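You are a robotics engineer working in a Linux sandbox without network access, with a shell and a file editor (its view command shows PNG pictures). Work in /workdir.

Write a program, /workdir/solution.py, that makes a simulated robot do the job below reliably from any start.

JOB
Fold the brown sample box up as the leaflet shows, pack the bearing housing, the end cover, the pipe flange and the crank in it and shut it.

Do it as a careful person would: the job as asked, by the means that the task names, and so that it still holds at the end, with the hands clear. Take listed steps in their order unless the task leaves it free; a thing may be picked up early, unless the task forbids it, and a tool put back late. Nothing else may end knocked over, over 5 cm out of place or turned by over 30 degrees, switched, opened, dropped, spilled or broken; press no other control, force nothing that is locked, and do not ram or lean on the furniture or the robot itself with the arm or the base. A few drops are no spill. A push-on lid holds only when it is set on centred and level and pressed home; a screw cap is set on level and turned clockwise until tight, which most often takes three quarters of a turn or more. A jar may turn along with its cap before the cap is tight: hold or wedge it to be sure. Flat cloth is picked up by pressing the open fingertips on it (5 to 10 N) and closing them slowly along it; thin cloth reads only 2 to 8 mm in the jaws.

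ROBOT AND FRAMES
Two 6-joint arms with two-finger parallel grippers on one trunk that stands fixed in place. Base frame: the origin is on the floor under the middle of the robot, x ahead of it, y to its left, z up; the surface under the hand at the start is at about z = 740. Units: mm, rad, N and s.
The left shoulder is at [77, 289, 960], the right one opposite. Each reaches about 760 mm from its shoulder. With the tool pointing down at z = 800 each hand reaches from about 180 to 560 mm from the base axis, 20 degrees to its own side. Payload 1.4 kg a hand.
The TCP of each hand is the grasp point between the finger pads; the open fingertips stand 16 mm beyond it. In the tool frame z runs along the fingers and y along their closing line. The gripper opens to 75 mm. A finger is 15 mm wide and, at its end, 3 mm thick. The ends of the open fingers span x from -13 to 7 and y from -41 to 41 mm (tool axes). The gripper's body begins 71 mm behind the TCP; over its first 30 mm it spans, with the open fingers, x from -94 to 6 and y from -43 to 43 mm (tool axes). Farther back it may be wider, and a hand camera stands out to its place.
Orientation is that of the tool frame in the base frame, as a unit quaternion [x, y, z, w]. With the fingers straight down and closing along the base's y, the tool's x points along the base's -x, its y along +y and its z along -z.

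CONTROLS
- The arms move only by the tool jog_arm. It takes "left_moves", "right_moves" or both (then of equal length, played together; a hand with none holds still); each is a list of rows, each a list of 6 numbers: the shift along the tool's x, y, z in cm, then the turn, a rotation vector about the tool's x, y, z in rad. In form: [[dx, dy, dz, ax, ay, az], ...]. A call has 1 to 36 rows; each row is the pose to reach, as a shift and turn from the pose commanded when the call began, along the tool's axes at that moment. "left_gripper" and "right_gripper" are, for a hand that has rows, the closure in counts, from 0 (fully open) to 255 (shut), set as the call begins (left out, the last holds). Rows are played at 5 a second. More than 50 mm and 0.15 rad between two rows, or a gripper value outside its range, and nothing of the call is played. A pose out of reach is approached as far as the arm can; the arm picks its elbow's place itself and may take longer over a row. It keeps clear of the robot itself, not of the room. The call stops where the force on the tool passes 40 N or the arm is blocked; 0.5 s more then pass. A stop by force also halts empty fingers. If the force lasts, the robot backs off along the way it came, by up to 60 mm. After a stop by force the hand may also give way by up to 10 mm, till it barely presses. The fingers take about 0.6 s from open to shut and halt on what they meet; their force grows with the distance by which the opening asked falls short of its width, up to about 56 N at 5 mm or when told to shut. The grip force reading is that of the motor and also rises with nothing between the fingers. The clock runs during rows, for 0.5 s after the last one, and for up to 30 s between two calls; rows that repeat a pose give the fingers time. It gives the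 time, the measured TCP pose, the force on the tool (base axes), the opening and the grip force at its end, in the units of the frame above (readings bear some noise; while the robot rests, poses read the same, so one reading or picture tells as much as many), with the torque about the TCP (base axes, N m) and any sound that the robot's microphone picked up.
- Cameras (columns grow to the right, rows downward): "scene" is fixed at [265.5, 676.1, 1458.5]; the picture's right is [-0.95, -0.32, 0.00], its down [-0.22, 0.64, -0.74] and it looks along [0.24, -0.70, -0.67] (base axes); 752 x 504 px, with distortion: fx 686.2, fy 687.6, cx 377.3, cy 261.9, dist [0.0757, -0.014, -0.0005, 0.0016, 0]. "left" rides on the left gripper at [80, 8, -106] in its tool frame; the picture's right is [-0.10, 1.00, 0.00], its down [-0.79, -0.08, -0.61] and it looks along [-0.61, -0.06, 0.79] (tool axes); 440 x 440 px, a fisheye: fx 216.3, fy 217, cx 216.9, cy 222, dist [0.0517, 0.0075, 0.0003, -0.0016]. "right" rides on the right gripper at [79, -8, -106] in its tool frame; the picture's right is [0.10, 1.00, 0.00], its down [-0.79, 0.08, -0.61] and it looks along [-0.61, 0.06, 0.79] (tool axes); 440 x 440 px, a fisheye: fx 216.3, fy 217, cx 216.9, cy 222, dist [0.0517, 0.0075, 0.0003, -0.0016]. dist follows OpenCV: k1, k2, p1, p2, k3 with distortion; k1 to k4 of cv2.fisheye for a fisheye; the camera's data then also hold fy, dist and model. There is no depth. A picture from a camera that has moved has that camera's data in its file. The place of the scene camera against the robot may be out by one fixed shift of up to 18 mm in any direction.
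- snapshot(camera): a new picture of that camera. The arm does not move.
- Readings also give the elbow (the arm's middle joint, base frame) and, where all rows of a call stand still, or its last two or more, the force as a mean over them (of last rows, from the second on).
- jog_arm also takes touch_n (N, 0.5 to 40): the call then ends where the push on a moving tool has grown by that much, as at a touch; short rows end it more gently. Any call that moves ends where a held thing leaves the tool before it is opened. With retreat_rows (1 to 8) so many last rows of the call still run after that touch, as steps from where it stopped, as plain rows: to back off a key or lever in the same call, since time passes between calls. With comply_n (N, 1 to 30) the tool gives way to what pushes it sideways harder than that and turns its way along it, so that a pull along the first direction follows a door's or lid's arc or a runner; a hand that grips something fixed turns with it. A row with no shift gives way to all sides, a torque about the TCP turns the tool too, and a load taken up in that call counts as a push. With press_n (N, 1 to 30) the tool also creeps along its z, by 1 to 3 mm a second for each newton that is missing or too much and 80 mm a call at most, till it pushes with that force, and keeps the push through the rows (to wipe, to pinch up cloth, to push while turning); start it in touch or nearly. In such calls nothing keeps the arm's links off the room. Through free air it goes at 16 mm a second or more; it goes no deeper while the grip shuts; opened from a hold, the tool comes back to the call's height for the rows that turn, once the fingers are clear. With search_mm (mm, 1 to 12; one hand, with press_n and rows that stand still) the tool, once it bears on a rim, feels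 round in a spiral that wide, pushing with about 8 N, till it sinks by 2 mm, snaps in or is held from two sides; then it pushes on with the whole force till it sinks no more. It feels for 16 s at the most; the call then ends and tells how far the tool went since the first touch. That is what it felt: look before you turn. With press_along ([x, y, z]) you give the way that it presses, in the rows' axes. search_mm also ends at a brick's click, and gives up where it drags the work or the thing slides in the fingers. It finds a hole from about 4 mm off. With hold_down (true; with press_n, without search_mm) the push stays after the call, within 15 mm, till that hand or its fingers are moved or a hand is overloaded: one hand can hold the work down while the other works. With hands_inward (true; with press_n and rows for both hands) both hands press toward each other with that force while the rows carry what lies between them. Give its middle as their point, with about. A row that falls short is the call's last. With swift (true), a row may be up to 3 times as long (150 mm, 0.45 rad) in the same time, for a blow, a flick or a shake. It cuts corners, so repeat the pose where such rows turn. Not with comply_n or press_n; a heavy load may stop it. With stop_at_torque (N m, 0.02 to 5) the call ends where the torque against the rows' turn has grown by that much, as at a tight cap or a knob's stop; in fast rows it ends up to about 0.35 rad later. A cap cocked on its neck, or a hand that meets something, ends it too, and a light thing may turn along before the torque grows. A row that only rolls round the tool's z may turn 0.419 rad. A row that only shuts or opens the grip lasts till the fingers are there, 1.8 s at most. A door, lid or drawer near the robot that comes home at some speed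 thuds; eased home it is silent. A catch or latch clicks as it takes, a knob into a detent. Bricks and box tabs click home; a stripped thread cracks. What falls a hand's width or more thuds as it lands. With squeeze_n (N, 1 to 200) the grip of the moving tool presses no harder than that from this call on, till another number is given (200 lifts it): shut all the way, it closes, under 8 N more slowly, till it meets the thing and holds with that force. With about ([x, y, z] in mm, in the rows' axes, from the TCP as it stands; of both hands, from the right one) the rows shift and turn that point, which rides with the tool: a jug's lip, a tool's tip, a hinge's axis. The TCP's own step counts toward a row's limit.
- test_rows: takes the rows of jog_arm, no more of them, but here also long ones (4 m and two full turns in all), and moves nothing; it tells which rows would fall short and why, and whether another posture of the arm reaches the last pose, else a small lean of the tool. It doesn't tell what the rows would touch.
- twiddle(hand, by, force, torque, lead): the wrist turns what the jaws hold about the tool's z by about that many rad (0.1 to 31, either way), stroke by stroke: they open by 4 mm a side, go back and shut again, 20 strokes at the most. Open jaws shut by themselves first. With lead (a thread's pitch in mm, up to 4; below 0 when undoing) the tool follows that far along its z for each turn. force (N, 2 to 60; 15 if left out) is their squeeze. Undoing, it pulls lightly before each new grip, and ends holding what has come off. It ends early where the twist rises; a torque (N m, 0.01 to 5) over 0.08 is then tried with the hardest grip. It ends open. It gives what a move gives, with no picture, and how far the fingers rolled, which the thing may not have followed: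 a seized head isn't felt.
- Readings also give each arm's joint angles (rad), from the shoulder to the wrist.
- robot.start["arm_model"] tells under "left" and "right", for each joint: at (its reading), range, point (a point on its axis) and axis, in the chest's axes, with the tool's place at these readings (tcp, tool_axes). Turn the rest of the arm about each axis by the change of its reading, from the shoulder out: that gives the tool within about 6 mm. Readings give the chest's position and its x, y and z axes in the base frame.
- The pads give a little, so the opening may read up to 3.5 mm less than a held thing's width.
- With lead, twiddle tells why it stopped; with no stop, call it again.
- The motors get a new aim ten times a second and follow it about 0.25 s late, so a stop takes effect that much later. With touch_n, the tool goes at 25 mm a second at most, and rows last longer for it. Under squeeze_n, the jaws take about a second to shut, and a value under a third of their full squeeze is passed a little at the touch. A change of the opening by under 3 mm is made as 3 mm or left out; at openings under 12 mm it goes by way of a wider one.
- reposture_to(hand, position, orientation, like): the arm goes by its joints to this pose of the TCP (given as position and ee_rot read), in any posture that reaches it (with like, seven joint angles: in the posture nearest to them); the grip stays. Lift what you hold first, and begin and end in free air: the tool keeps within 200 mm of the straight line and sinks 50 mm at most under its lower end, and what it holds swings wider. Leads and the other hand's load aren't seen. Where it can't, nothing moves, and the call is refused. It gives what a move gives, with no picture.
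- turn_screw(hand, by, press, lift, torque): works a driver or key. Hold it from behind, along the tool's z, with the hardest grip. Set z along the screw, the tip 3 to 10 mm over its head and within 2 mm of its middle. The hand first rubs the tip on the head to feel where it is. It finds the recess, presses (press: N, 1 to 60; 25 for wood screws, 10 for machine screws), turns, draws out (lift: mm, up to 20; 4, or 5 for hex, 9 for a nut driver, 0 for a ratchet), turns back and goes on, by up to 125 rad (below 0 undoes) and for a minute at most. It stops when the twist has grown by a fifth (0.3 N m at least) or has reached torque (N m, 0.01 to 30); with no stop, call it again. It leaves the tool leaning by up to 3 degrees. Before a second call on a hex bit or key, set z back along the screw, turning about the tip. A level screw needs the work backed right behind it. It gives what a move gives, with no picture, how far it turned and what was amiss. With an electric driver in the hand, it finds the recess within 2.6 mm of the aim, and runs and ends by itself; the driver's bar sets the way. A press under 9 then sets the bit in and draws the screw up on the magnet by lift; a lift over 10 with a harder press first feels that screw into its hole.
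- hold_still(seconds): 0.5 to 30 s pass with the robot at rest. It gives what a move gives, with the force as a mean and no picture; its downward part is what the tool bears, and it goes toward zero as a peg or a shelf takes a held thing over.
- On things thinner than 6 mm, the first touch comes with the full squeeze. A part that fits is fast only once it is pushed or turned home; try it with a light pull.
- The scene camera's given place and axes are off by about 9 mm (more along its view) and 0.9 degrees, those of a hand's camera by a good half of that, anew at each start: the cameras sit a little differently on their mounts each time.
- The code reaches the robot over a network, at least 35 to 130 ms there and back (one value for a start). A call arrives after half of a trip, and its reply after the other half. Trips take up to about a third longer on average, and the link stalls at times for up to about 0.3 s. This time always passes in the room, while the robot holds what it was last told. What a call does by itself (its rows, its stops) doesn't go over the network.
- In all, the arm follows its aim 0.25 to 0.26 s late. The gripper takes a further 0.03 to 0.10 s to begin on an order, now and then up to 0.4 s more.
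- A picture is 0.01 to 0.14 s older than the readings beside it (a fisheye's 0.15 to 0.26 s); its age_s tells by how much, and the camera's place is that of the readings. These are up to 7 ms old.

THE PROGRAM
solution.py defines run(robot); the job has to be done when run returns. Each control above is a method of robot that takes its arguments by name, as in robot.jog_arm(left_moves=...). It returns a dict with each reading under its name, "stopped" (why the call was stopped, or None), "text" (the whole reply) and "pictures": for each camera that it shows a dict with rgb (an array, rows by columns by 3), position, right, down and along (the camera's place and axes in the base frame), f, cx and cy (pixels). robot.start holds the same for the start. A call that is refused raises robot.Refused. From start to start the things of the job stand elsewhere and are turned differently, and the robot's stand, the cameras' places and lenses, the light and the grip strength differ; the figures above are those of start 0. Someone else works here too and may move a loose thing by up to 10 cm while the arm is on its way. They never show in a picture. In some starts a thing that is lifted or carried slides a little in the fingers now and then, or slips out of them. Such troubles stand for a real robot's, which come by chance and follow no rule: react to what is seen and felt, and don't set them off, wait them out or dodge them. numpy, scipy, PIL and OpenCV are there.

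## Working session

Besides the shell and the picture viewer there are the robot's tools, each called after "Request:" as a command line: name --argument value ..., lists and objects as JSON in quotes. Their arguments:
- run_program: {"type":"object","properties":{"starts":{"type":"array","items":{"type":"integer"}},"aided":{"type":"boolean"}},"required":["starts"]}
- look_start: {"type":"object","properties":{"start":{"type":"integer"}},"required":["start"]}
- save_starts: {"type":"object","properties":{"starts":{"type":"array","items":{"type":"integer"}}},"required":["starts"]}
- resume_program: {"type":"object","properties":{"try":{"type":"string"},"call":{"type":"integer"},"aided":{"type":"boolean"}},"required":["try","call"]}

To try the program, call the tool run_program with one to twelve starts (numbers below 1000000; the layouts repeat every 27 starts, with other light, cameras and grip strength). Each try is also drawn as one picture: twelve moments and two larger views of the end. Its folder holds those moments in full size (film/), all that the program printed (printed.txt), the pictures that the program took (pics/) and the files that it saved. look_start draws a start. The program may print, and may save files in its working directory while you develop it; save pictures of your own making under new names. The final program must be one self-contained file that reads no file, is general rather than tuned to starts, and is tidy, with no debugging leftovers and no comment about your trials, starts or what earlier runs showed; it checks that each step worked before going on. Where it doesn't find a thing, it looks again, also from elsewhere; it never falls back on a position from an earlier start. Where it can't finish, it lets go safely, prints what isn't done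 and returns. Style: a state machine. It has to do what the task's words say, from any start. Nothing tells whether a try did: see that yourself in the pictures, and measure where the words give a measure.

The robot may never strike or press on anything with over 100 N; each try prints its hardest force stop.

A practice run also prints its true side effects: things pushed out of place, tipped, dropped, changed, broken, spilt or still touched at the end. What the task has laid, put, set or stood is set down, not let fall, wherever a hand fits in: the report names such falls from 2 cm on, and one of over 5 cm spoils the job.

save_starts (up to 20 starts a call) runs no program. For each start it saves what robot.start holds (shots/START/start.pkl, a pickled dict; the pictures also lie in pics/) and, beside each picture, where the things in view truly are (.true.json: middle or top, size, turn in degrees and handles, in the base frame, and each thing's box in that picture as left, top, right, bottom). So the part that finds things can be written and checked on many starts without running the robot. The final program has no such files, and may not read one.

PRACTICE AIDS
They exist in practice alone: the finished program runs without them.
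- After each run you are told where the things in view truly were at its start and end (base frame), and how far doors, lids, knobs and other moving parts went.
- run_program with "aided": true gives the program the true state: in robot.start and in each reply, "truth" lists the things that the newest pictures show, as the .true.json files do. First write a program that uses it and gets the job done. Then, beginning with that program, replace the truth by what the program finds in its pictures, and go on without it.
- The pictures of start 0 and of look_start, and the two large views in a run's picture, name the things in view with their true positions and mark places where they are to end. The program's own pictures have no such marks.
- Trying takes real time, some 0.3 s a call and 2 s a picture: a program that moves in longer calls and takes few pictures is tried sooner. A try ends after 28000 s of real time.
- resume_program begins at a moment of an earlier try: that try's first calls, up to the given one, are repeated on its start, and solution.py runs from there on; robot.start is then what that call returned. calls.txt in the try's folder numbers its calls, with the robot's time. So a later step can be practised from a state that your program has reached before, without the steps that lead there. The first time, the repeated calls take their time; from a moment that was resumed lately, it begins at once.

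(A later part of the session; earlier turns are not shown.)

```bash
            rig.move({hand: path + [shifted(path[-1], axes @ vec(-12, 0, 35))]}, step=15)

    def ear_path(self, hand, name, peak=140.0):
        """How easily the shut, upright fingers sweep an ear of a raised side in, and their (pose, force) stations."""
        box = self.box
        angles = np.arange(box.angles[name] - 18, peak + 2, 5)
        leaves = [box.bent({name: a}).leaf(name) for a in angles]
        top = np.sign(leaves[0][2, 1])
        options = []
        for turned in (0, 90, -90):
            r, stations = pointing_down(heading(leaves[-1][:, 2]) + turned), []
            for leaf, angle in zip(leaves, angles):
                normal = unit(leaf[:3, 2] * (1, 1, 0))
                seen = r.T @ normal
                bulk = max(7 * seen[0], -14 * seen[0]) + 6 * abs(seen[1])
                point = apply(leaf, (-32, 16 * top, -CARD / 2)) - bulk * normal - (0, 0, 15)
                stations.append((touching(point, r), normal * crease_moment(angle - box.angles[name])))
            options.append((min(0.3, hand.ease([t for t, _ in stations[::-7] + stations[:1]])), stations))
        return max(options, key=lambda option: option[0])

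    def tuck_ear(self, hand, name):
        rig, stations = self.rig, self.ear_path(hand, name)[1]
        self.hoped = {name: 84}
        rig.approach(hand, shifted(stations[0][0], (0, 0, 35)), grip={hand: 0}, height=70)
        rig.move({hand: stations[0][0]}, step=12)
        done = self.follow(hand, stations, TIP, stride=10, most=3)
        rig.call("hold_still", seconds=4)
        back = [t for t, _ in stations[max(done - 15, 0):done + 1:3]][::-1]
        rig.move({hand: back + [shifted(back[-1], (0, 0, 35))]}, step=15)

    def roll_in(self, hand):
        """Turns the curled inner wall down behind the front wall and presses its tabs into their slots."""
        rig, box = self.rig, self.box
        frame = box.hinge("front wall")
        local, axes = inverse(frame), frame[:3, :3]
        begin = np.array([box.angles[k] for k in FRONT])
        keys = np.array([begin - (8, 0, 0), (91, begin[1] + 6, begin[2] + 6), (91, 97, max(40, begin[2] + 8))])
        slopes = np.maximum.accumulate(keys.sum(1))
        opening, lean = 46.0, -5.0
        way = best_way(hand, frame, [((-10, 0, 60), lean), ((10, 0, 10), lean)])
        finger = fingertip(way, opening + 2)
        stations = []
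        for slope in np.arange(slopes[0], slopes[-1], 3):
            angles = [np.interp(slope, slopes, k) for k in keys.T]
            leaf = local @ box.bent(dict(zip(FRONT, angles))).leaf("inner wall")
            force = vec(np.interp(slope, (slopes[0], slopes[1], 185, 225), (1, 3.5, 2.5, 0)), 0,
                        np.interp(slope, (120, 170, 220), (0, -4, -6)))
            stations.append((across(frame, apply(leaf, (-27, 0, -CARD / 2)), lean, way, finger), axes @ force))
        self.hoped = dict(zip(FRONT, (89, 82, 97)))
        rig.travel({hand: shifted(stations[0][0], axes @ vec(-8, 0, 14))}, grip={hand: opening})
        self.follow(hand, stations, finger)
        for width, height, force in ((34, 16, 4), (25, 10, 6), (25, 4, 8), (25, 5, 3), (0, 5, 1)):
            astride = across(frame, (max(width, 10) / 2 - CARD / 2, 0, height), lean * width / 40, way)
            rig.move({hand: hand.pressing(astride, axes @ vec(0.5, 0, -force))}, step=8, grip={hand: width},
                     squeeze_n=200)
            REP(hand, f'shut {width}')
        rig.move({hand: hand.pressing(astride, vec(0, 0, -22))}, step=8, squeeze_n=14, rest=2)
        REP(hand, 'pressed')
        rig.move({hand: astride}, step=12)
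        rig.move({hand: astride}, grip={hand: 60}, squeeze_n=200, rest=1)
        rig.move({hand: shifted(astride, (0, 0, 60))})

    def drag(self, places):
        """Slides the flat blank under the fingertips of both hands, through as many of these places as they can."""
        rig, box = self.rig, self.box
        options = []
        for along, slant in itertools.product(range(-40, 171, 30), (-20, 0, 20)):
            paths = {}
            for hand in rig.hands.values():
                spot = box.point(0, along, CARD) + rot_z(slant) @ vec(0, 85 * hand.sign, 0)
                paths[hand] = [touching(apply(p @ inverse(box.place), spot), pointing_down(175 * hand.sign))
                               for p in places]
            apart = [(a - b)[:2, 3] for a, b in zip(*paths.values())]
            count = len(list(itertools.takewhile(
                lambda i: abs(apart[i][0]) < 70 and all(h.ease([p[i]]) > 0.1 and p[i][0, 3] > 260
                                                        for h, p in paths.items()), range(len(places)))))
            nearest_x = min(t[0, 3] for p in paths.values() for t in p[:max(count, 1)])
            options.append((count + min(nearest_x - 345, 0) / 8 - abs(slant) / 100, count, paths))
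        _, count, paths = max(options, key=lambda option: option[0])
        P('   drag', count, [p[0][:2, 3] for p in paths.values()])
        if count < 2:
            raise Trouble("the hands can't slide the blank from where it lies")
        rig.travel({h: shifted(p[0], (0, 0, 20)) for h, p in paths.items()}, grip=dict.fromkeys(paths, 0))
        for hand, tips in paths.items():
            first, last = tips[0], tips[count - 1]
            pull = 2.2 * unit(last[:3, 3] - first[:3, 3] + 1e-6)
            paths[hand] = ([first, hand.pressing(first, vec(0, 0, -6))]
                           + [hand.pressing(t, pull + (0, 0, -6)) for t in tips[:count]]
                           + [hand.pressing(last, vec(0, 0, -6)), last, shifted(last, (0, 0, 30))])
        self.box = Box(places[count - 1], box.angles)
        rig.move(paths, step=12)

    def carry(self, places):
        """Takes the box by a standing side and slides it through as many of these places as one grasp allows."""
        rig, box = self.rig, self.box
        options = []
        for hand, side, along, way in itertools.product(rig.hands.values(), SIDES, (0, -30, 30), (1, -1)):
            grasp = inverse(box.place) @ across(box.leaf(side + " side"), (-24, along, 0), -90, way)
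            path = list(itertools.takewhile(lambda t: hand.ease([t, t @ pose((0, 0, -35))]) > 0.1,
                                            (p @ grasp for p in places)))
            options.append((hand, path))
        hand, path = max(options, key=lambda option: len(option[1]))
        P('   carry', hand.name, len(path))
        if len(path) < 2:
            raise Trouble("no hand can slide the box from where it stands")
        inmost = min(path, key=lambda t: hand.sign * t[1, 3])
        rig.approach(hand, path[0] @ pose((0, 0, -30)), clear_of=inmost, grip={hand: 30}, squeeze_n=200)
        rig.move({hand: path[0]}, step=12)
        rig.move({hand: path[0]}, grip={hand: 0}, squeeze_n=20, rest=3)
        self.box = Box(places[len(path) - 1], box.angles)
        rig.move({hand: path}, step=20)
        rig.move({hand: path[-1]}, grip={hand: 26}, squeeze_n=200)
        rig.move({hand: path[-1] @ pose((0, 0, -30))}, step=15)

    def raise_lid(self, hand, name):
        """Takes the lid by a wing and swings it upright, so that the back wall stays raised."""
        rig, box, other = self.rig, self.box, self.rig.other(hand)
        axes = box.place[:3, :3]
        slopes = np.arange(box.angles["back wall"], 86, 6)
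        path = []
        for slope in slopes:
            bent = box.bent({"back wall": slope, "lid": slope / 5, name: 76})
            r = axes @ rot_y(14 * hand.sign) @ rot_x(-slope / 6) @ pointing_down(90)
            path.append(touching(apply(bent.frame(name), (110 * hand.sign, 212, CARD / 2)) + r @ vec(3, 0, 6), r))
        pin = touching(box.point(-45 * hand.sign, -20, CARD),
                       axes @ rot_y(-18 * hand.sign) @ rot_x(-4) @ pointing_down(90 + 90 * hand.sign))
        rig.approach(other, shifted(pin, (0, 0, 50)), grip={other: 0})
        rig.move({other: [pin, other.pressing(pin, vec(0, 0, -22))]}, step=14)
        outward = axes[:, 0] * hand.sign
        self.hoped = {"back wall": 34, "lid": 0}
        rig.travel({hand: shifted(path[0], 5 * outward + (0, 0, 35))}, grip={hand: 40}, squeeze_n=200)
        rig.move({hand: shifted(path[0], 5 * outward)}, step=12)
        rig.move({hand: path[0]}, grip={hand: 0}, squeeze_n=22, rest=4)
        rig.move({hand: path[0]}, squeeze_n=7, rest=2)
        REP(hand, 'gripped')
        rig.move({hand: path}, step=20)
        rig.call("hold_still", seconds=3)
        REP(hand, 'pulled')
        down = [t for t, slope in zip(path, slopes) if slope > 32][::-1]
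        rig.move({hand: down}, step=20)
        REP(hand, 'lowered')
        free = shifted(down[-1], 8 * outward)
        rig.move({hand: free}, grip={hand: 36}, squeeze_n=200)
        rig.move({hand: shifted(free, 10 * outward + (0, 0, 45))}, step=15)
        self.let_go(other)

    def lower_lid(self):
        """Presses both wings in and leads the lid down between the hands, till the wings are inside."""
        rig, box = self.rig, self.box
        begin = vec(box.angles["back wall"], box.angles["lid"])
        keys = np.array([begin, (max(begin[0] + 1, 90), max(begin[1], 10)), (91, 76)])
        slopes = keys.sum(1)
        wings = {rig.left: "right wing", rig.right: "left wing"}

        def contact(hand, slope, fold=90.0, force=0.0, away=0.0):
            back, lid = (np.interp(slope, slopes, k) for k in keys.T)
            bent = box.bent({"back wall": back, "lid": lid, wings[hand]: fold})
            inward = box.place[:3, 0] * -hand.sign
            point = apply(bent.frame(wings[hand]), (hand.sign * 109, 218, 0)) - away * inward
            finger = fingertip(-hand.sign, 6) - (3, 0, 0)
            target = across(pose(point, rot_z(heading(inward) - 5 * hand.sign)), (0, 0, 0), -20, -hand.sign, finger)
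            weight = np.interp(slope, (70, 90, 130, 160), (-1, 3, 3, 2)) if force else 0
            return hand.pressing(target, force * inward - vec(0, 0, weight), finger)

        first, last = slopes[0], slopes[-1]
        self.hoped = {"back wall": 90, "lid": 60, "left wing": 86, "right wing": 86}
        rig.travel({h: shifted(contact(h, first, 45, away=14), (0, 0, 30)) for h in wings},
                   grip=dict.fromkeys(wings, 0))
        rig.move({h: [contact(h, first, 45, away=14), contact(h, first, 55, 1), contact(h, first, 90, 6.5)]
                  for h in wings}, step=10, rest=2)
        for slopes_now in np.linspace(first, last, 25)[1:].reshape(-1, 3):
            rig.move({h: [contact(h, s, 90, 6.5) for s in slopes_now] for h in wings}, step=12)
            REP(rig.left, f'slope {slopes_now[-1]:.0f}')
        rig.move({h: [contact(h, last, away=6), shifted(contact(h, last, away=15), (0, 0, 60))] for h in wings}, step=15)

    def press_lid(self, hand):
        """Pushes the lid home along its arc with the shut fingers."""
        rig, box = self.rig, self.box
        r = pointing_down(170 * hand.sign)
        path = [touching(apply(box.bent({"lid": a}).frame("lid"), (25 * hand.sign, 228, 0)), r)
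                for a in np.linspace(min(box.angles["lid"], 80) - 8, 90, 7)]
        self.hoped = {"back wall": 90, "lid": 91}
        rig.approach(hand, shifted(path[0], (0, 0, 10)), grip={hand: 0})
        rig.move({hand: [hand.pressing(t, vec(0, 0, -f)) for t, f in zip(path, np.linspace(0, 4, len(path)))]}, step=8)
        rig.move({hand: hand.pressing(path[-1], vec(0, 0, -9))}, step=8)
        rig.call("hold_still", seconds=4)
        REP(hand, 'lid pressed')
        self.let_go(hand)
E
python3 - <<'E'
s=open('/workdir/src/a_core.py').read()
s=s.replace('''    def approach(self, hand, target, **options):
        """Takes a hand to its work while the other one makes room."""
        other, targets = self.other(hand), {hand: target}
        room = float(np.clip(other.sign * target[1, 3] + 340, 200, 450))''','''    def approach(self, hand, target, clear_of=None, **options):
        """Takes a hand to its work while the other one makes room for it, or for a later pose of it."""
        other, targets = self.other(hand), {hand: target}
        room = float(np.clip(other.sign * (target if clear_of is None else clear_of)[1, 3] + 340, 200, 450))''')
open('/workdir/src/a_core.py','w').write(s)
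E
cat > src/g_eyes.py <<'E'


# ---------------------------------------------------------------- looking

WOBBLE = (1.5, 0.3)                                 # what a calibrated camera may still be off (mm, degrees)
UNCALIBRATED = (15.0, 5.0)
# Where the left hand looks over the table from: its fingertips (x, y, height) and its camera's heading.
OUTLOOKS = ((330, 170, 170, 170), (330, 340, 170, 180), (440, 250, 150, 120), (260, 240, 170, 205), (440, 300, 150, 230))


class Eyes:
    """Takes the hands' cameras to where they see a thing, and tells what they saw."""

    def __init__(self, rig):
        self.rig = rig
        self.limit = None

    def view(self, hand):
        return View(self.rig.call("snapshot", camera=hand.name)["pictures"][hand.name], hand)

    def views(self, stances):
        """Pictures from these poses, or from as near below them as the arms get."""
        targets = {}
        for hand, stance in stances.items():
            q = hand.above(shifted(stance, (0, 0, -50)), apply(stance, TIP)[2] - TABLE)
            if q is None:
                raise Trouble(f"the {hand.name} hand can't look from {stance[:3, 3].round()}")
            targets[hand] = hand.true_pose(q)
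        self.rig.travel(targets, grip=dict.fromkeys(targets, 0), squeeze_n=200, rest=2)
        return [self.view(hand) for hand in targets]

    def outlook(self, index):
        return self.views({hand: hand.stance(*OUTLOOKS[index]) for hand in self.rig.hands.values()})

    def find_blank(self):
        """Roughly where the flat blank lies, before the arms are calibrated."""
        for index in range(len(OUTLOOKS)):
            views, found = self.outlook(index), []
            for first in (0, 180):
                for view in views:
                    view.settle()
                rough = locate(Box(pose((420, 0, TABLE))), views, range(first, first + 180, 6), 400)
                found.append(align(rough, views, {}, UNCALIBRATED, (20, 14, 9, 6, 4, 3, 3)))
            box, share = max(found, key=lambda entry: entry[1])
            if share > 0.75:
                return box
        raise Trouble("the flat blank isn't to be seen")

    def calibrate(self, box):
        """Learns how far the arms' readings are off, by looking at the blank and touching it."""
        rig, sightings, touches = self.rig, [], []
        side = float(np.clip(box.point(0, 65)[1], -50, 50))
        for hand in rig.hands.values():
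            for stance in CALIBRATION_POSES:
                target = shifted(hand.stance(*stance), (0, side, 0))
                if hand.ease([target]) > 0.05:
                    rig.approach(hand, target, clear_of=hand.stance(0, -90, 0), rest=2)
                    view = self.view(hand)
                    seen, share = align(locate(box, [view], range(-12, 13, 4), 150), [view], {}, UNCALIBRATED,
                                        (20, 14, 9, 6, 4, 3, 3))
                    if share > 0.75:
                        sightings.append((view, inverse(seen.place) @ view.camera))
            if sum(view.hand is hand for view, _ in sightings) < 5:
                raise Trouble(f"the {hand.name} camera got too few clear views of the blank")
        place, misfit = calibrate(sightings, touches)
        P('   cal', len(sightings), misfit)
        if misfit > 4:
            raise Trouble("the views of the blank disagree")
        spot = min((apply(place, (x, y, CARD)) for x in (-60, 0, 60) for y in range(-100, 240, 20)),
                   key=lambda point: np.hypot(point[0] - 385, point[1]))
        for hand in rig.hands.values():
            target = touching(spot, pointing_down(160 * hand.sign))
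            rig.approach(hand, shifted(target, (0, 0, 20)))
            rig.move({hand: [target, hand.pressing(target, vec(0, 0, -5))]}, step=8, rest=2)
            P('   touch', apply(hand.pose, TIP) - spot, hand.push())
            touches.append((hand, hand.q.copy()))
            rig.move({hand: shifted(target, (0, 0, 30))})
        place, _ = calibrate(sightings, touches)
        self.limit = free_depth([view for view, _ in sightings])
        return Box(place)

    def look(self, box, hoped, focus):
        """The box as it is now; hoped holds the angles that the last move should have left."""
        for attempt in range(3):
            x, y, _ = box.point(0, focus)
            x, y = np.clip(x, 310, 400) - 30 * attempt, np.clip(y, -130, 130)
            views = self.views({hand: hand.stance(x, hand.sign * y + 175 + 25 * attempt, 170, 172 - 20 * attempt)
                                for hand in self.rig.hands.values()})
            for wide in (False, True):
                seen, share = measure(box, hoped, views, wide)
                if share > 0.55:
                    return seen
        raise Trouble("the box isn't to be made out")

    def find_parts(self, wanted):
        """Looks over the table, from more and more places, till it has seen these parts."""
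        found = []
        for index in range(len(OUTLOOKS)):
            for view in self.outlook(index):
                found += spot_parts(view)
            places = {part: place for part, place in identify(found, 0.65).items() if part in wanted}
            if len(places) == len(wanted):
                break
        return places

    def close_look(self, hand, part, place):
        """Where a part is, seen from just above where it was thought to be; None if it isn't near there."""
        outward = unit((place[:3, 3] - hand.chain.shoulder) * (1, 1, 0))
        stances = (touching(place[:3, 3] - back * outward + (0, 0, 90), pointing_down(heading(-outward)) @ rot_y(-lean))
                   for back, lean in ((-25, 0), (10, 0), (30, 15), (60, 30), (100, 35), (150, 35)))
        stance = next((s for s in stances if hand.ease([s]) > 0.08 and clear_of_leaflet(s, self.limit)), None)
        if stance is None:
            raise Trouble(f"the {part.name} is out of reach")
        self.rig.approach(hand, stance, grip={hand: 0}, squeeze_n=200, rest=2)
        return identify(spot_parts(self.view(hand)), 0.62).get(part)
E
cat >> src/d_see.py <<'E'


def measure(box, hoped, views, wide):
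    """The box in these views, and the share of its edges that fit. A wide search also finds it far from its place."""
    guesses = [box.bent(hoped), box] if hoped else [box]
    rough = locate(guesses[0], views, *((range(-90, 91, 6), 300) if wide else (range(-8, 9, 4), 60)))
    placed = []
    for guess in guesses + [rough]:
        for view in views:
            view.settle()
        placed.append((*align(guess, views, {}, WOBBLE, (10, 6, 4)), [view.camera for view in views]))
    best, _, cameras = max(placed, key=lambda entry: entry[1])
    for view, camera in zip(views, cameras):
        view.camera = camera
    shading, scanned = Shading(best, views), []
    for guess in guesses:
        guess = Box(best.place, guess.angles)
        for name in hoped:
            guess = shading.scan(guess, name, np.arange(-60 if "ear" in name else 0, 120, 5))
        for name in hoped:
            guess = shading.scan(guess, name, guess.angles[name] + np.arange(-10, 11, 2))
        scanned.append(guess)
    best = min(scanned, key=shading.cost)
    doubts = {name: 8.0 if name in hoped else 4.0 for name in NAMES if name in hoped or best.angles[name]}
    return align(best, views, doubts, WOBBLE, (5, 4, 3, 3))


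def free_depth(views):
    """The x at which something white, such as the leaflet, begins beyond the box."""
    white, seen = np.zeros_like(MAP_X), np.zeros_like(MAP_X)
    lane = (np.abs(MAP_Y) < 280) & (MAP_X > 480)
    for view in views:
        valid, light = view.mapped(view.valid) > 0.99, view.mapped(view.light)
        table = valid & (view.mapped(view.card) < 0.5) & (np.abs(MAP_Y) < 400) & (np.abs(MAP_X - 450) < 110)
        if table.sum() > 500:
            white += valid & (light > np.median(light[table]) + 0.4) & (view.mapped(view.card) < 0.5)
            seen += valid
    solid = ndimage.binary_opening(lane & (white > 0.6 * seen) & (seen > 1), np.ones((15, 5)))
    return float(MAP_X[solid].min(initial=800))
E
cat > src/h_job.py <<'E'


# ---------------------------------------------------------------- moving the parts

GRASP_HEIGHT = 17.0                                 # where the pads take a boss
SLOTS = ((44, 30), (44, -30), (-44, -30), (-44, 30))


def clear_of_leaflet(tool, limit):
    """Whether the gripper's body stays short of what stands at the back of the table."""
    corners = apply(tool, [(x, y, -71) for x in (-94, 6) for y in (-43, 43)])
    return all(x < limit - 10 or abs(y) > 330 for x, y, _ in corners)


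def grasps(part, place, hand):
    """Poses of the tool on a part's boss, the upright ones first."""
    boss = apply(place, part.boss) + (0, 0, GRASP_HEIGHT)
    inward = heading(hand.chain.shoulder - boss)
    for lean, spread in ((0, 90), (15, 45), (30, 15), (42, 15), (52, 0)):
        axes = [pointing_down(inward + a) @ rot_y(-lean) for a in range(-spread, spread + 1, 15)]
        yield [pose(boss - r @ vec(-2, 0, 9), r) for r in axes]


class Packer:
    def __init__(self, rig, eyes):
        self.rig, self.eyes = rig, eyes

    def plan(self, hand, part, place, goals, rise):
        """The easiest (grasp, release, goal) that takes the part to one of these places."""
        for poses in grasps(part, place, hand):
            options = []
            for grasp in poses:
                ease = hand.ease([grasp, shifted(grasp, (0, 0, rise))])
                if ease > 0.08 and clear_of_leaflet(grasp, self.eyes.limit):
                    for goal in goals:
                        release = goal @ inverse(place) @ grasp
                        askew = abs(wrap(heading(release[:, 0]) - 160 * hand.sign))
                        if askew < 70:
                            least = min(ease, hand.ease([release, shifted(release, (0, 0, rise))]), 0.3)
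                            options.append((least - askew / 1000, least, grasp, release, goal))
            best = max(options, key=lambda option: option[0], default=None)
            if best and best[1] > 0.08:
                return best[2:]
        raise Trouble(f"the {hand.name} hand can't move the {part.name}")

    def move(self, hand, part, place, goals, over=0.0):
        """Takes a part by its boss to one of the goals, low over the table and then over a wall that high."""
        rig = self.rig
        grasp, release, goal = self.plan(hand, part, place, goals, max(over, 30) + 8)
        rig.approach(hand, shifted(grasp, (0, 0, 30)), clear_of=release, grip={hand: 62}, squeeze_n=200)
        rig.move({hand: grasp}, step=12, rest=1)
        rig.move({hand: grasp}, grip={hand: 0}, squeeze_n=25, rest=4)
        width = hand.width
        P('   grasp', part.name, width)
        if abs(width - part.diameter + 2) > 6:
            raise Trouble(f"the {part.name} isn't in the fingers")
        hand.load = part
        rig.move({hand: shifted(grasp, (0, 0, 34))}, step=15)
        path, height = [], apply(grasp, TIP)[2] - TABLE + 32
        if over:
            gate = shifted(release, (0, 125 * hand.sign, 0))
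            rig.travel({hand: shifted(gate, (0, 0, 32))}, height=height)
            path = [shifted(gate, (0, 0, over + 7)), shifted(release, (0, 0, over + 5))]
        else:
            rig.travel({hand: shifted(release, (0, 0, 32))}, height=height)
        rig.move({hand: path + [shifted(release, (0, 0, 8)), shifted(release, (0, 0, -4))]}, step=14, rest=1)
        if hand.width < width - 6:
            raise Trouble(f"the {part.name} has slipped out")
        hand.load = None
        rig.move({hand: hand.aim}, grip={hand: width + 14}, squeeze_n=200)
        rig.move({hand: shifted(release, (0, 0, 60))}, step=15)
        return goal


# ---------------------------------------------------------------- the job

def station(x, y, yaw):
    return pose((x, y, TABLE), rot_z(yaw))


class Job:
    """The state machine. Each state looks, makes one move if its step isn't done, and names the next state."""

    STEPS = {"survey": ("finding the blank", 4), "clear": ("making room", 12), "lay_out": ("laying the blank out", 10),
             "sides": ("raising the sides", 22), "ears": ("tucking the ears in", 18),
             "front": ("rolling the front wall in", 22), "flap": ("creasing the flap", 14),
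             "wings": ("creasing the wings", 28), "back": ("raising the back wall", 8),
             "pack": ("packing the parts", 20), "shut": ("shutting the lid", 10)}

    def __init__(self, robot):
        self.rig = Rig(robot)
        self.eyes, self.folder = Eyes(self.rig), Folder(self.rig)
        self.packer = Packer(self.rig, self.eyes)
        self.state, self.passes = "survey", dict.fromkeys(self.STEPS, 0)
        self.places, self.packed = {}, {}
        self.seen = False

    def run(self):
        while self.state:
            self.passes[self.state] += 1
            if self.passes[self.state] > self.STEPS[self.state][1]:
                left = list(self.STEPS)[list(self.STEPS).index(self.state):]
                print("Not done:", ", ".join(self.STEPS[state][0] for state in left))
                break
            self.step()
        self.attempt(self.withdraw)

    def step(self):
        following = self.attempt(getattr(self, self.state))
        if following is False:
            self.seen = False
            self.attempt(self.recover)
        elif following == self.state:
            self.seen = False
        else:
            self.state = following

    def attempt(self, action):
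        try:
            return action()
        except (Trouble, self.rig.robot.Refused) as trouble:
            print(f"{self.state}: {trouble}")
            P('  TROUBLE', self.state, trouble)
            return False

    def recover(self):
        """Sets down or lets go of what the hands hold, and lifts them clear."""
        rig = self.rig
        for hand in rig.hands.values():
            if hand.load and hand.width > 15:
                rig.move({hand: shifted(hand.pose, (0, 0, TABLE + 8 - apply(hand.pose, TIP)[2]))}, step=10)
            hand.load = None
            opening = hand.width + 14 if hand.width > 1 else 0
            rig.move({hand: hand.pose}, grip={hand: opening}, squeeze_n=200)
            q = hand.above(hand.pose, max(rig.headroom, apply(hand.pose, TIP)[2] - TABLE + 30))
            if q is not None:
                rig.move({hand: hand.true_pose(q)}, step=20)

    def withdraw(self):
        self.rig.travel({hand: hand.stance(300, 300, 170) for hand in self.rig.hands.values()})

    def look(self, focus=0.0):
        """The box, seen anew if anything was done since the last look; focus is the y in it to look at."""
        folder = self.folder
        if not self.seen:
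            folder.box = self.eyes.look(folder.box, folder.hoped, focus)
            folder.hoped, self.seen = {}, True
            self.rig.headroom = max(100.0, folder.box.extent()[2] - TABLE + 30)
        return folder.box

    def nearer_hand(self, point):
        return self.rig.left if point[1] > self.folder.box.place[1, 3] else self.rig.right

    def bring(self, target, slack, pivot=(0, 0)):
        """Slides the box toward a station; True if it was there already."""
        box, middle = self.folder.box, pose((*pivot, 0))
        distance, angle = gap(box.place @ middle, target @ middle)
        if distance < slack[0] and angle < slack[1]:
            return True
        slide = self.folder.carry if box.angles["left side"] > 45 else self.folder.drag
        slide(box.glide(target, pivot, self.eyes.limit - 18))
        return False

    def fold(self, hand, name, pin, stages, along=0.0, **manner):
        """Tips a flat panel up; once its edge stands clear, pins the card at a point and sweeps the panel on."""
        folder, box = self.folder, self.folder.box
        if box.edge_height(name) < 9.5:
            folder.lift(hand, name, along)
        else:
            other = self.rig.other(hand)
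            folder.hold(other, box.point(*pin, CARD), -box.hinge(list(stages[-1])[0])[:3, 0])
            folder.sweep(hand, name, stages, **manner)
            folder.let_go(other)

    def survey(self):
        for hand in self.rig.hands.values():
            self.rig.reposture(hand, shifted(hand.pose, (0, 0, 1)))
        self.folder.box = self.eyes.calibrate(self.eyes.find_blank())
        return "clear"

    def fetch(self, part, goals, over=0.0):
        """Has a close look at a part and moves it; goals gives the places open to a hand."""
        place = self.places.pop(part)
        hand = self.rig.left if place[1, 3] > 0 else self.rig.right
        seen = self.eyes.close_look(hand, part, place)
        if seen is None:
            raise Trouble(f"the {part.name} isn't where it was")
        self.places[part] = seen
        if gap(seen, place)[0] > 30:
            raise Trouble(f"the {part.name} has been moved")
        del self.places[part]
        return self.packer.move(hand, part, seen, goals(hand), over)

    def clear(self):
        """Sets the parts aside that lie where the box will be slid and turned."""
        if len(self.places) < len(PARTS):
            self.places = self.eyes.find_parts(PARTS)
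        part = next((p for p in self.places if abs(self.places[p][1, 3]) < 350 or self.places[p][0, 3] > 540), None)
        if part is None:
            return "lay_out"

        def spots(hand):
            def room(spot):
                others = (np.linalg.norm(place[:2, 3] - spot) for place in self.places.values())
                return min([100, *others]) - spot[0] / 50 - abs(spot[1]) / 50
            best = max((vec(x, y * hand.sign) for x in range(380, 501, 20) for y in range(390, 471, 20)), key=room)
            return [station(*best, yaw) for yaw in range(0, 360, 45)]

        self.places[part] = self.fetch(part, spots)
        return "clear"

    def lay_out(self):
        """Slides the blank to where each hand reaches one of its sides."""
        box, limit = self.look(65), self.eyes.limit
        away = limit > 650 and wrap(heading(box.place[:, 0])) < 10
        target = station(min(375, limit - 320), 0, -90) if away else station(min(425, limit - 190), 0, 90)
        return "sides" if self.bring(target, (15, 6), (0, 65)) else "lay_out"

    def sides(self):
        box = self.look()
        for side in SIDES:
            name = side + " side"
            if box.angles[name] < 74:
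                hand = self.nearer_hand(box.hinge(name)[:3, 3])
                along = 30 * np.sign(box.hinge(name)[0, 1]) * (1 if box.place[0, 3] < 385 else -1) * -1
                self.fold(hand, name, (72 if side == "left" else -72, 0), [{name: 138}], along, crush=True, ease_out=True)
                if self.folder.hoped[name] > 45:
                    self.folder.hoped = {name: 84, side + " front ear": -42, side + " back ear": -42}
                return "sides"
        return "ears"

    def front_station(self):
        return self.bring(station(380, -105, 0), (18, 6))

    def ears(self):
        box = self.look()
        out = [name for name in PANELS if "ear" in name and box.angles[name] < 66]
        for name in out:
            eases = {hand: self.folder.ear_path(hand, name)[0] for hand in self.rig.hands.values()}
            hand = max(eases, key=lambda hand: eases[hand] + 0.01 * hand.sign * np.sign(box.hinge(name)[1, 3]))
            if eases[hand] > 0.08:
                self.folder.tuck_ear(hand, name)
                return "ears"
        if not out:
            return "front"
        if self.front_station():
            raise Trouble(f"the {out[0]} is out of reach")
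        return "ears"

    def front(self):
        box, rig, folder = self.look(-40), self.rig, self.folder
        if not self.front_station():
            return "front"
        wall, top, inner = (box.angles[name] for name in FRONT)
        if wall > 80 and top + inner > 160:
            return "flap"
        if wall + top + inner < 105:
            stages = [dict(zip(FRONT, angles)) for angles in ((45, 12, 22), (86, 15, 28), (88, 55, 42), (88, 80, 55))]
            self.fold(rig.right, "inner wall", (0, 70), stages, lean=(-30, -5))
        else:
            folder.hold(rig.left, box.point(0, 70, CARD), -box.place[:3, 1])
            folder.roll_in(rig.right)
            folder.let_go(rig.left)
        return "front"

    def flap(self):
        box = self.look(200)
        if box.angles["flap"] > 92:
            return "wings"
        if self.front_station():
            self.fold(self.rig.left, "flap", (0, 138), [{"flap": 138}], crush=True)
        return "flap"

    def lid_station(self):
        place = station(min(350, self.eyes.limit - 285), 5, 85) @ pose((0, -187, 0))
        return self.bring(place, (15, 5), (0, 187))

    def wings(self):
        box = self.look(170)
        if not self.lid_station():
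            return "wings"
        for hand, name in ((self.rig.left, "right wing"), (self.rig.right, "left wing")):
            if box.angles[name] < 46:
                self.fold(hand, name, (-68 * hand.sign, 190), [{name: 105 if box.angles[name] < 35 else 115}])
                return "wings"
        return "back"

    def back(self):
        box = self.look(130)
        if box.angles["back wall"] > 23:
            return "pack"
        if self.lid_station():
            self.folder.raise_lid(self.rig.left, "right wing")
        return "back"

    def pack(self):
        box = self.look(30)
        if not self.bring(station(412, 0, 90), (14, 5)):
            return "pack"
        loose = [part for part in PARTS if part not in self.packed]
        if not loose:
            return "shut"
        if any(part not in self.places for part in loose):
            self.places = self.eyes.find_parts(loose)
        part = next((part for part in loose if part in self.places), None)
        if part is None:
            raise Trouble(f"the {loose[0].name} isn't to be seen")
        free = [slot for slot in SLOTS if slot not in self.packed.values()]

        def spots(hand):
            slot = max(free, key=lambda slot: slot[0] * hand.sign)
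            turns = range(0, 360, 30 if part.period == 120 else min(part.period, 180))
            return [box.place @ pose((*slot, CARD), rot_z(yaw)) for yaw in turns]

        goal = self.fetch(part, spots, over=39)
        self.packed[part] = min(free, key=lambda slot: np.linalg.norm(box.point(*slot) - goal[:3, 3]))
        return "pack"

    def shut(self):
        box = self.look(30)
        slope = box.angles["back wall"] + box.angles["lid"]
        if slope > 176:
            return None
        if slope < 135:
            self.folder.lower_lid()
        else:
            self.folder.press_lid(self.rig.left)
        return "shut"


def run(robot):
    Job(robot).run()
E
python3 - <<'E'
s=open('/workdir/src/h_job.py').read()
s=s.replace('''                along = 30 * np.sign(box.hinge(name)[0, 1]) * (1 if box.place[0, 3] < 385 else -1) * -1
''','''                along = -30 * np.sign(box.hinge(name)[0, 1])
''')
open('/workdir/src/h_job.py','w').write(s)
E
cat > mock.py <<'E'
from dev import *
from cam0 import truth
import traceback,time
ns=load('a_core.py','b_box.py','c_ops.py','d_see.py','e_cal.py','f_parts.py','g_eyes.py','h_job.py');globals().update({k:v for k,v in ns.items() if not k.startswith('__')})
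LINES=[]
ns['REP']=lambda *a,**k:None;ns['P']=lambda *a,**k:LINES.append(' '.join(map(str,a)));ns['print']=lambda *a:None
class Robot:
    class Refused(Exception): pass
def call(self,control,**k):
    self.n=getattr(self,'n',0)+1
    self.t=getattr(self,'t',0)+(0.5+0.2*max(len(k.get(h+'_moves',[])) for h in SIDES) if control=='jog_arm' else k.get('seconds',0.2))
    for h in self.hands.values():
        h.q=h.sent_q.copy();h.reading=h.sent.copy();h.width=75*(1-h.closure/255)
        if k.get('squeeze_n')==25: h.width=28
        elif h.load: h.width=28
        elif k.get('squeeze_n') in (8,13) or (h.closure==221): h.width=40
    return {'stopped':None}
Rig.call=call
DD={1:580}
def sim(i):
    T=truth(i);r=Robot();r.start=start(i);j=Job(r);t=T['brown sample box'];b0=Box(station(*t['centre'][:2],t['yaw']))
    places={p:station(*T[p.name]['centre'][:2],T[p.name]['yaw']) for p in PARTS if p.name in T}
    e=j.eyes;e.view=lambda h:None
    def fb():
        for k in range(len(OUTLOOKS)): e.outlook(k)
        return b0
    e.find_blank=fb
    def cal(b):
        e.limit=DD.get(i,max(660,b.extent()[0]+25));side=float(np.clip(b.point(0,65)[1],-50,50))
        for h in j.rig.hands.values():
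            for s in CALIBRATION_POSES:
                t=shifted(h.stance(*s),(0,side,0))
                if h.ease([t])>0.05: j.rig.approach(h,t,clear_of=h.stance(0,-90,0))
                else: LINES.append(f'skip {s}')
        return b
    e.calibrate=cal
    ns['measure']=lambda box,hoped,views,wide:(box.bent(hoped),1)
    ns['spot_parts']=lambda v:[(0.9,p,pl) for p,pl in places.items()]
    mv=j.packer.move
    def move(h,p,*a):
        places[p]=mv(h,p,*a);return places[p]
    j.packer.move=move
    LINES.clear()
    try: j.run()
    except Exception: LINES.append(traceback.format_exc())
    tr=[l for l in LINES if not l.startswith('   ')]
    print(i,j.state,list(j.passes.values()),j.rig.n,round(j.rig.t),sorted(set(tr))[:4])
    if len(sys.argv)==2: print('\n'.join(LINES))
for i in map(int,sys.argv[1:]): sim(i)
E
time python3 mock.py 3
```

```text
3 None [1, 5, 2, 5, 5, 5, 3, 7, 2, 6, 3] 357 681 []
   grasp bearing housing 28
   grasp end cover 28
   grasp pipe flange 28
   grasp crank 28
   drag 13 [array([401.07,  58.78]), array([ 401.07, -111.22])]
   carry right 13
   carry right 8
   carry right 13
   carry right 13
   grasp bearing housing 28
   grasp end cover 28
   grasp pipe flange 28
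   grasp crank 28
real	0m21.535s
user	0m17.556s
sys	0m0.429s
```

```bash
cd /workdir && ls && wc -l src/*.py && cat mk.sh && cat src/x_dev.py && cat mock.py
```

```text
__pycache__
cam0.py
dev.py
fit0.py
geo0.py
geo1.py
kin0.py
kin1.py
kin2.py
last.sh
lg.py
mk.sh
mock.py
mont.py
pics
runs
shots
solution.py
src
st0.py
st1.py
st2.py
start0
stiff.py
t_crop.py
t_flat.py
t_parts.py
t_parts2.py
t_pick.py
v
  359 src/a_core.py
  101 src/b_box.py
  348 src/c_ops.py
  280 src/d_see.py
   39 src/e1.py
   45 src/e2.py
   42 src/e_cal.py
   95 src/f_parts.py
  115 src/g_eyes.py
  332 src/h_job.py
   21 src/x_cal.py
   40 src/x_dev.py
   64 src/x_lib.py
 1881 total
#!/bin/bash
cd /workdir/src; cat "$@" > ../solution.py; python3 -m py_compile ../solution.py

import pickle, traceback, time, glob, copy
np.set_printoptions(precision=1,suppress=True,linewidth=220)
LOG=[];VIEWS=[];OUT=open('dbg.txt','w');G={};T0=time.time()
def P(*a,**k): print(*a,file=OUT,**k);OUT.flush()
_call=Rig.call
def tname(n): return n.replace('brown sample box','').replace('lid wing','wing').replace('lid flap','flap').strip() or 'box'
def call(self,control,**k):
    G['g']=self
    try: r=_call(self,control,**k)
    except Exception as e:
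        P('   REFUSED',control,str(e)[:300]);raise
    self.truth=getattr(self,'truth',{})
    if 'truth' in r:
        self.fresh={tname(t['name']):t for t in r['truth']};self.truth.update(self.fresh)
    if 'clock' in r: self.last=r
    if r.get('stopped'): P('   STOP',len(LOG)+1,r['stopped'][:200])
    for key,v in r.items():
        if ('sound' in key or 'heard' in key or 'microphone' in key) and v: P('   SOUND',key,v)
    LOG.append(dict(name=control,args=k,r={a:b for a,b in r.items() if a!='pictures'},q={h.name:h.q.copy() for h in self.hands.values()},sent={h.name:h.sent_q.copy() for h in self.hands.values()},travel={h.name:h.travel.copy() for h in self.hands.values()}))
    return r
Rig.call=call
_vinit=View.__init__
def vinit(self,picture,hand):
    _vinit(self,picture,hand);g=G['g']
    pic=dict(picture);pic['rgb']=cv2.imencode('.png',np.ascontiguousarray(picture['rgb']))[1]
    VIEWS.append(dict(call=len(LOG),pic=pic,hand=hand.name,state={k:copy.deepcopy(v) for k,v in hand.__dict__.items() if k not in('chain','load')},truth=copy.deepcopy(g.truth),fresh=copy.deepcopy(getattr(g,'fresh',{})),tag=G.get('tag')))
View.__init__=vinit
SHORT={'left side':'LS','right side':'RS','left front ear':'LF','right front ear':'RF','left back ear':'LB','right back ear':'RB','front wall':'F','wall top':'T','inner wall':'I','back wall':'B','lid':'L','left wing':'LW','right wing':'RW','flap':'FL'}
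def truebox(truth,fresh):
    b=truth['box'];A=[(0,0)];Bp=[b['centre'][:2]]
    for n,p in PANELS.items():
        if n in fresh and p.parent=='base': A.append(p.hinge[:2,3]);Bp.append(fresh[n]['pivot'][:2])
    A,Bp=np.array(A,float),np.array(Bp,float);yaw=b['yaw']
    if len(A)>2:
        a,c=A-A.mean(0),Bp-Bp.mean(0);yaw=np.degrees(np.arctan2((a[:,0]*c[:,1]-a[:,1]*c[:,0]).sum(),(a*c).sum()))
    r=rot_z(yaw);o=Bp.mean(0)-r[:2,:2]@A.mean(0)
    return Box(pose((*o,740),r),{n:truth[n]['now'] for n in SHORT if n in truth})
def save():
    pickle.dump(LOG,open('log.pkl','wb'));pickle.dump(VIEWS,open('views.pkl','wb'))
from dev import *
from cam0 import truth
import traceback,time
ns=load('a_core.py','b_box.py','c_ops.py','d_see.py','e_cal.py','f_parts.py','g_eyes.py','h_job.py');globals().update({k:v for k,v in ns.items() if not k.startswith('__')})
LINES=[]
ns['REP']=lambda *a,**k:None;ns['P']=lambda *a,**k:LINES.append(' '.join(map(str,a)));ns['print']=lambda *a:None
class Robot:
    class Refused(Exception): pass
def call(self,control,**k):
    self.n=getattr(self,'n',0)+1
    self.t=getattr(self,'t',0)+(0.5+0.2*max(len(k.get(h+'_moves',[])) for h in SIDES) if control=='jog_arm' else k.get('seconds',0.2))
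    for h in self.hands.values():
        h.q=h.sent_q.copy();h.reading=h.sent.copy();h.width=75*(1-h.closure/255)
        if k.get('squeeze_n')==25: h.width=28
        elif h.load: h.width=28
        elif k.get('squeeze_n') in (8,13) or (h.closure==221): h.width=40
    return {'stopped':None}
Rig.call=call
DD={1:580}
def sim(i):
    T=truth(i);r=Robot();r.start=start(i);j=Job(r);t=T['brown sample box'];b0=Box(station(*t['centre'][:2],t['yaw']))
    places={p:station(*T[p.name]['centre'][:2],T[p.name]['yaw']) for p in PARTS if p.name in T}
    e=j.eyes;e.view=lambda h:None
    def fb():
        for k in range(len(OUTLOOKS)): e.outlook(k)
        return b0
    e.find_blank=fb
    def cal(b):
        e.limit=DD.get(i,max(660,b.extent()[0]+25));side=float(np.clip(b.point(0,65)[1],-50,50))
        for h in j.rig.hands.values():
            for s in CALIBRATION_POSES:
                t=shifted(h.stance(*s),(0,side,0))
                if h.ease([t])>0.05: j.rig.approach(h,t,clear_of=h.stance(0,-90,0))
                else: LINES.append(f'skip {s}')
        return b
    e.calibrate=cal
    ns['measure']=lambda box,hoped,views,wide:(box.bent(hoped),1)
    ns['spot_parts']=lambda v:[(0.9,p,pl) for p,pl in places.items()]
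    mv=j.packer.move
    def move(h,p,*a):
        places[p]=mv(h,p,*a);return places[p]
    j.packer.move=move
    LINES.clear()
    try: j.run()
    except Exception: LINES.append(traceback.format_exc())
    tr=[l for l in LINES if not l.startswith('   ')]
    print(i,j.state,list(j.passes.values()),j.rig.n,round(j.rig.t),sorted(set(tr))[:4])
    if len(sys.argv)==2: print('\n'.join(LINES))
for i in map(int,sys.argv[1:]): sim(i)
```

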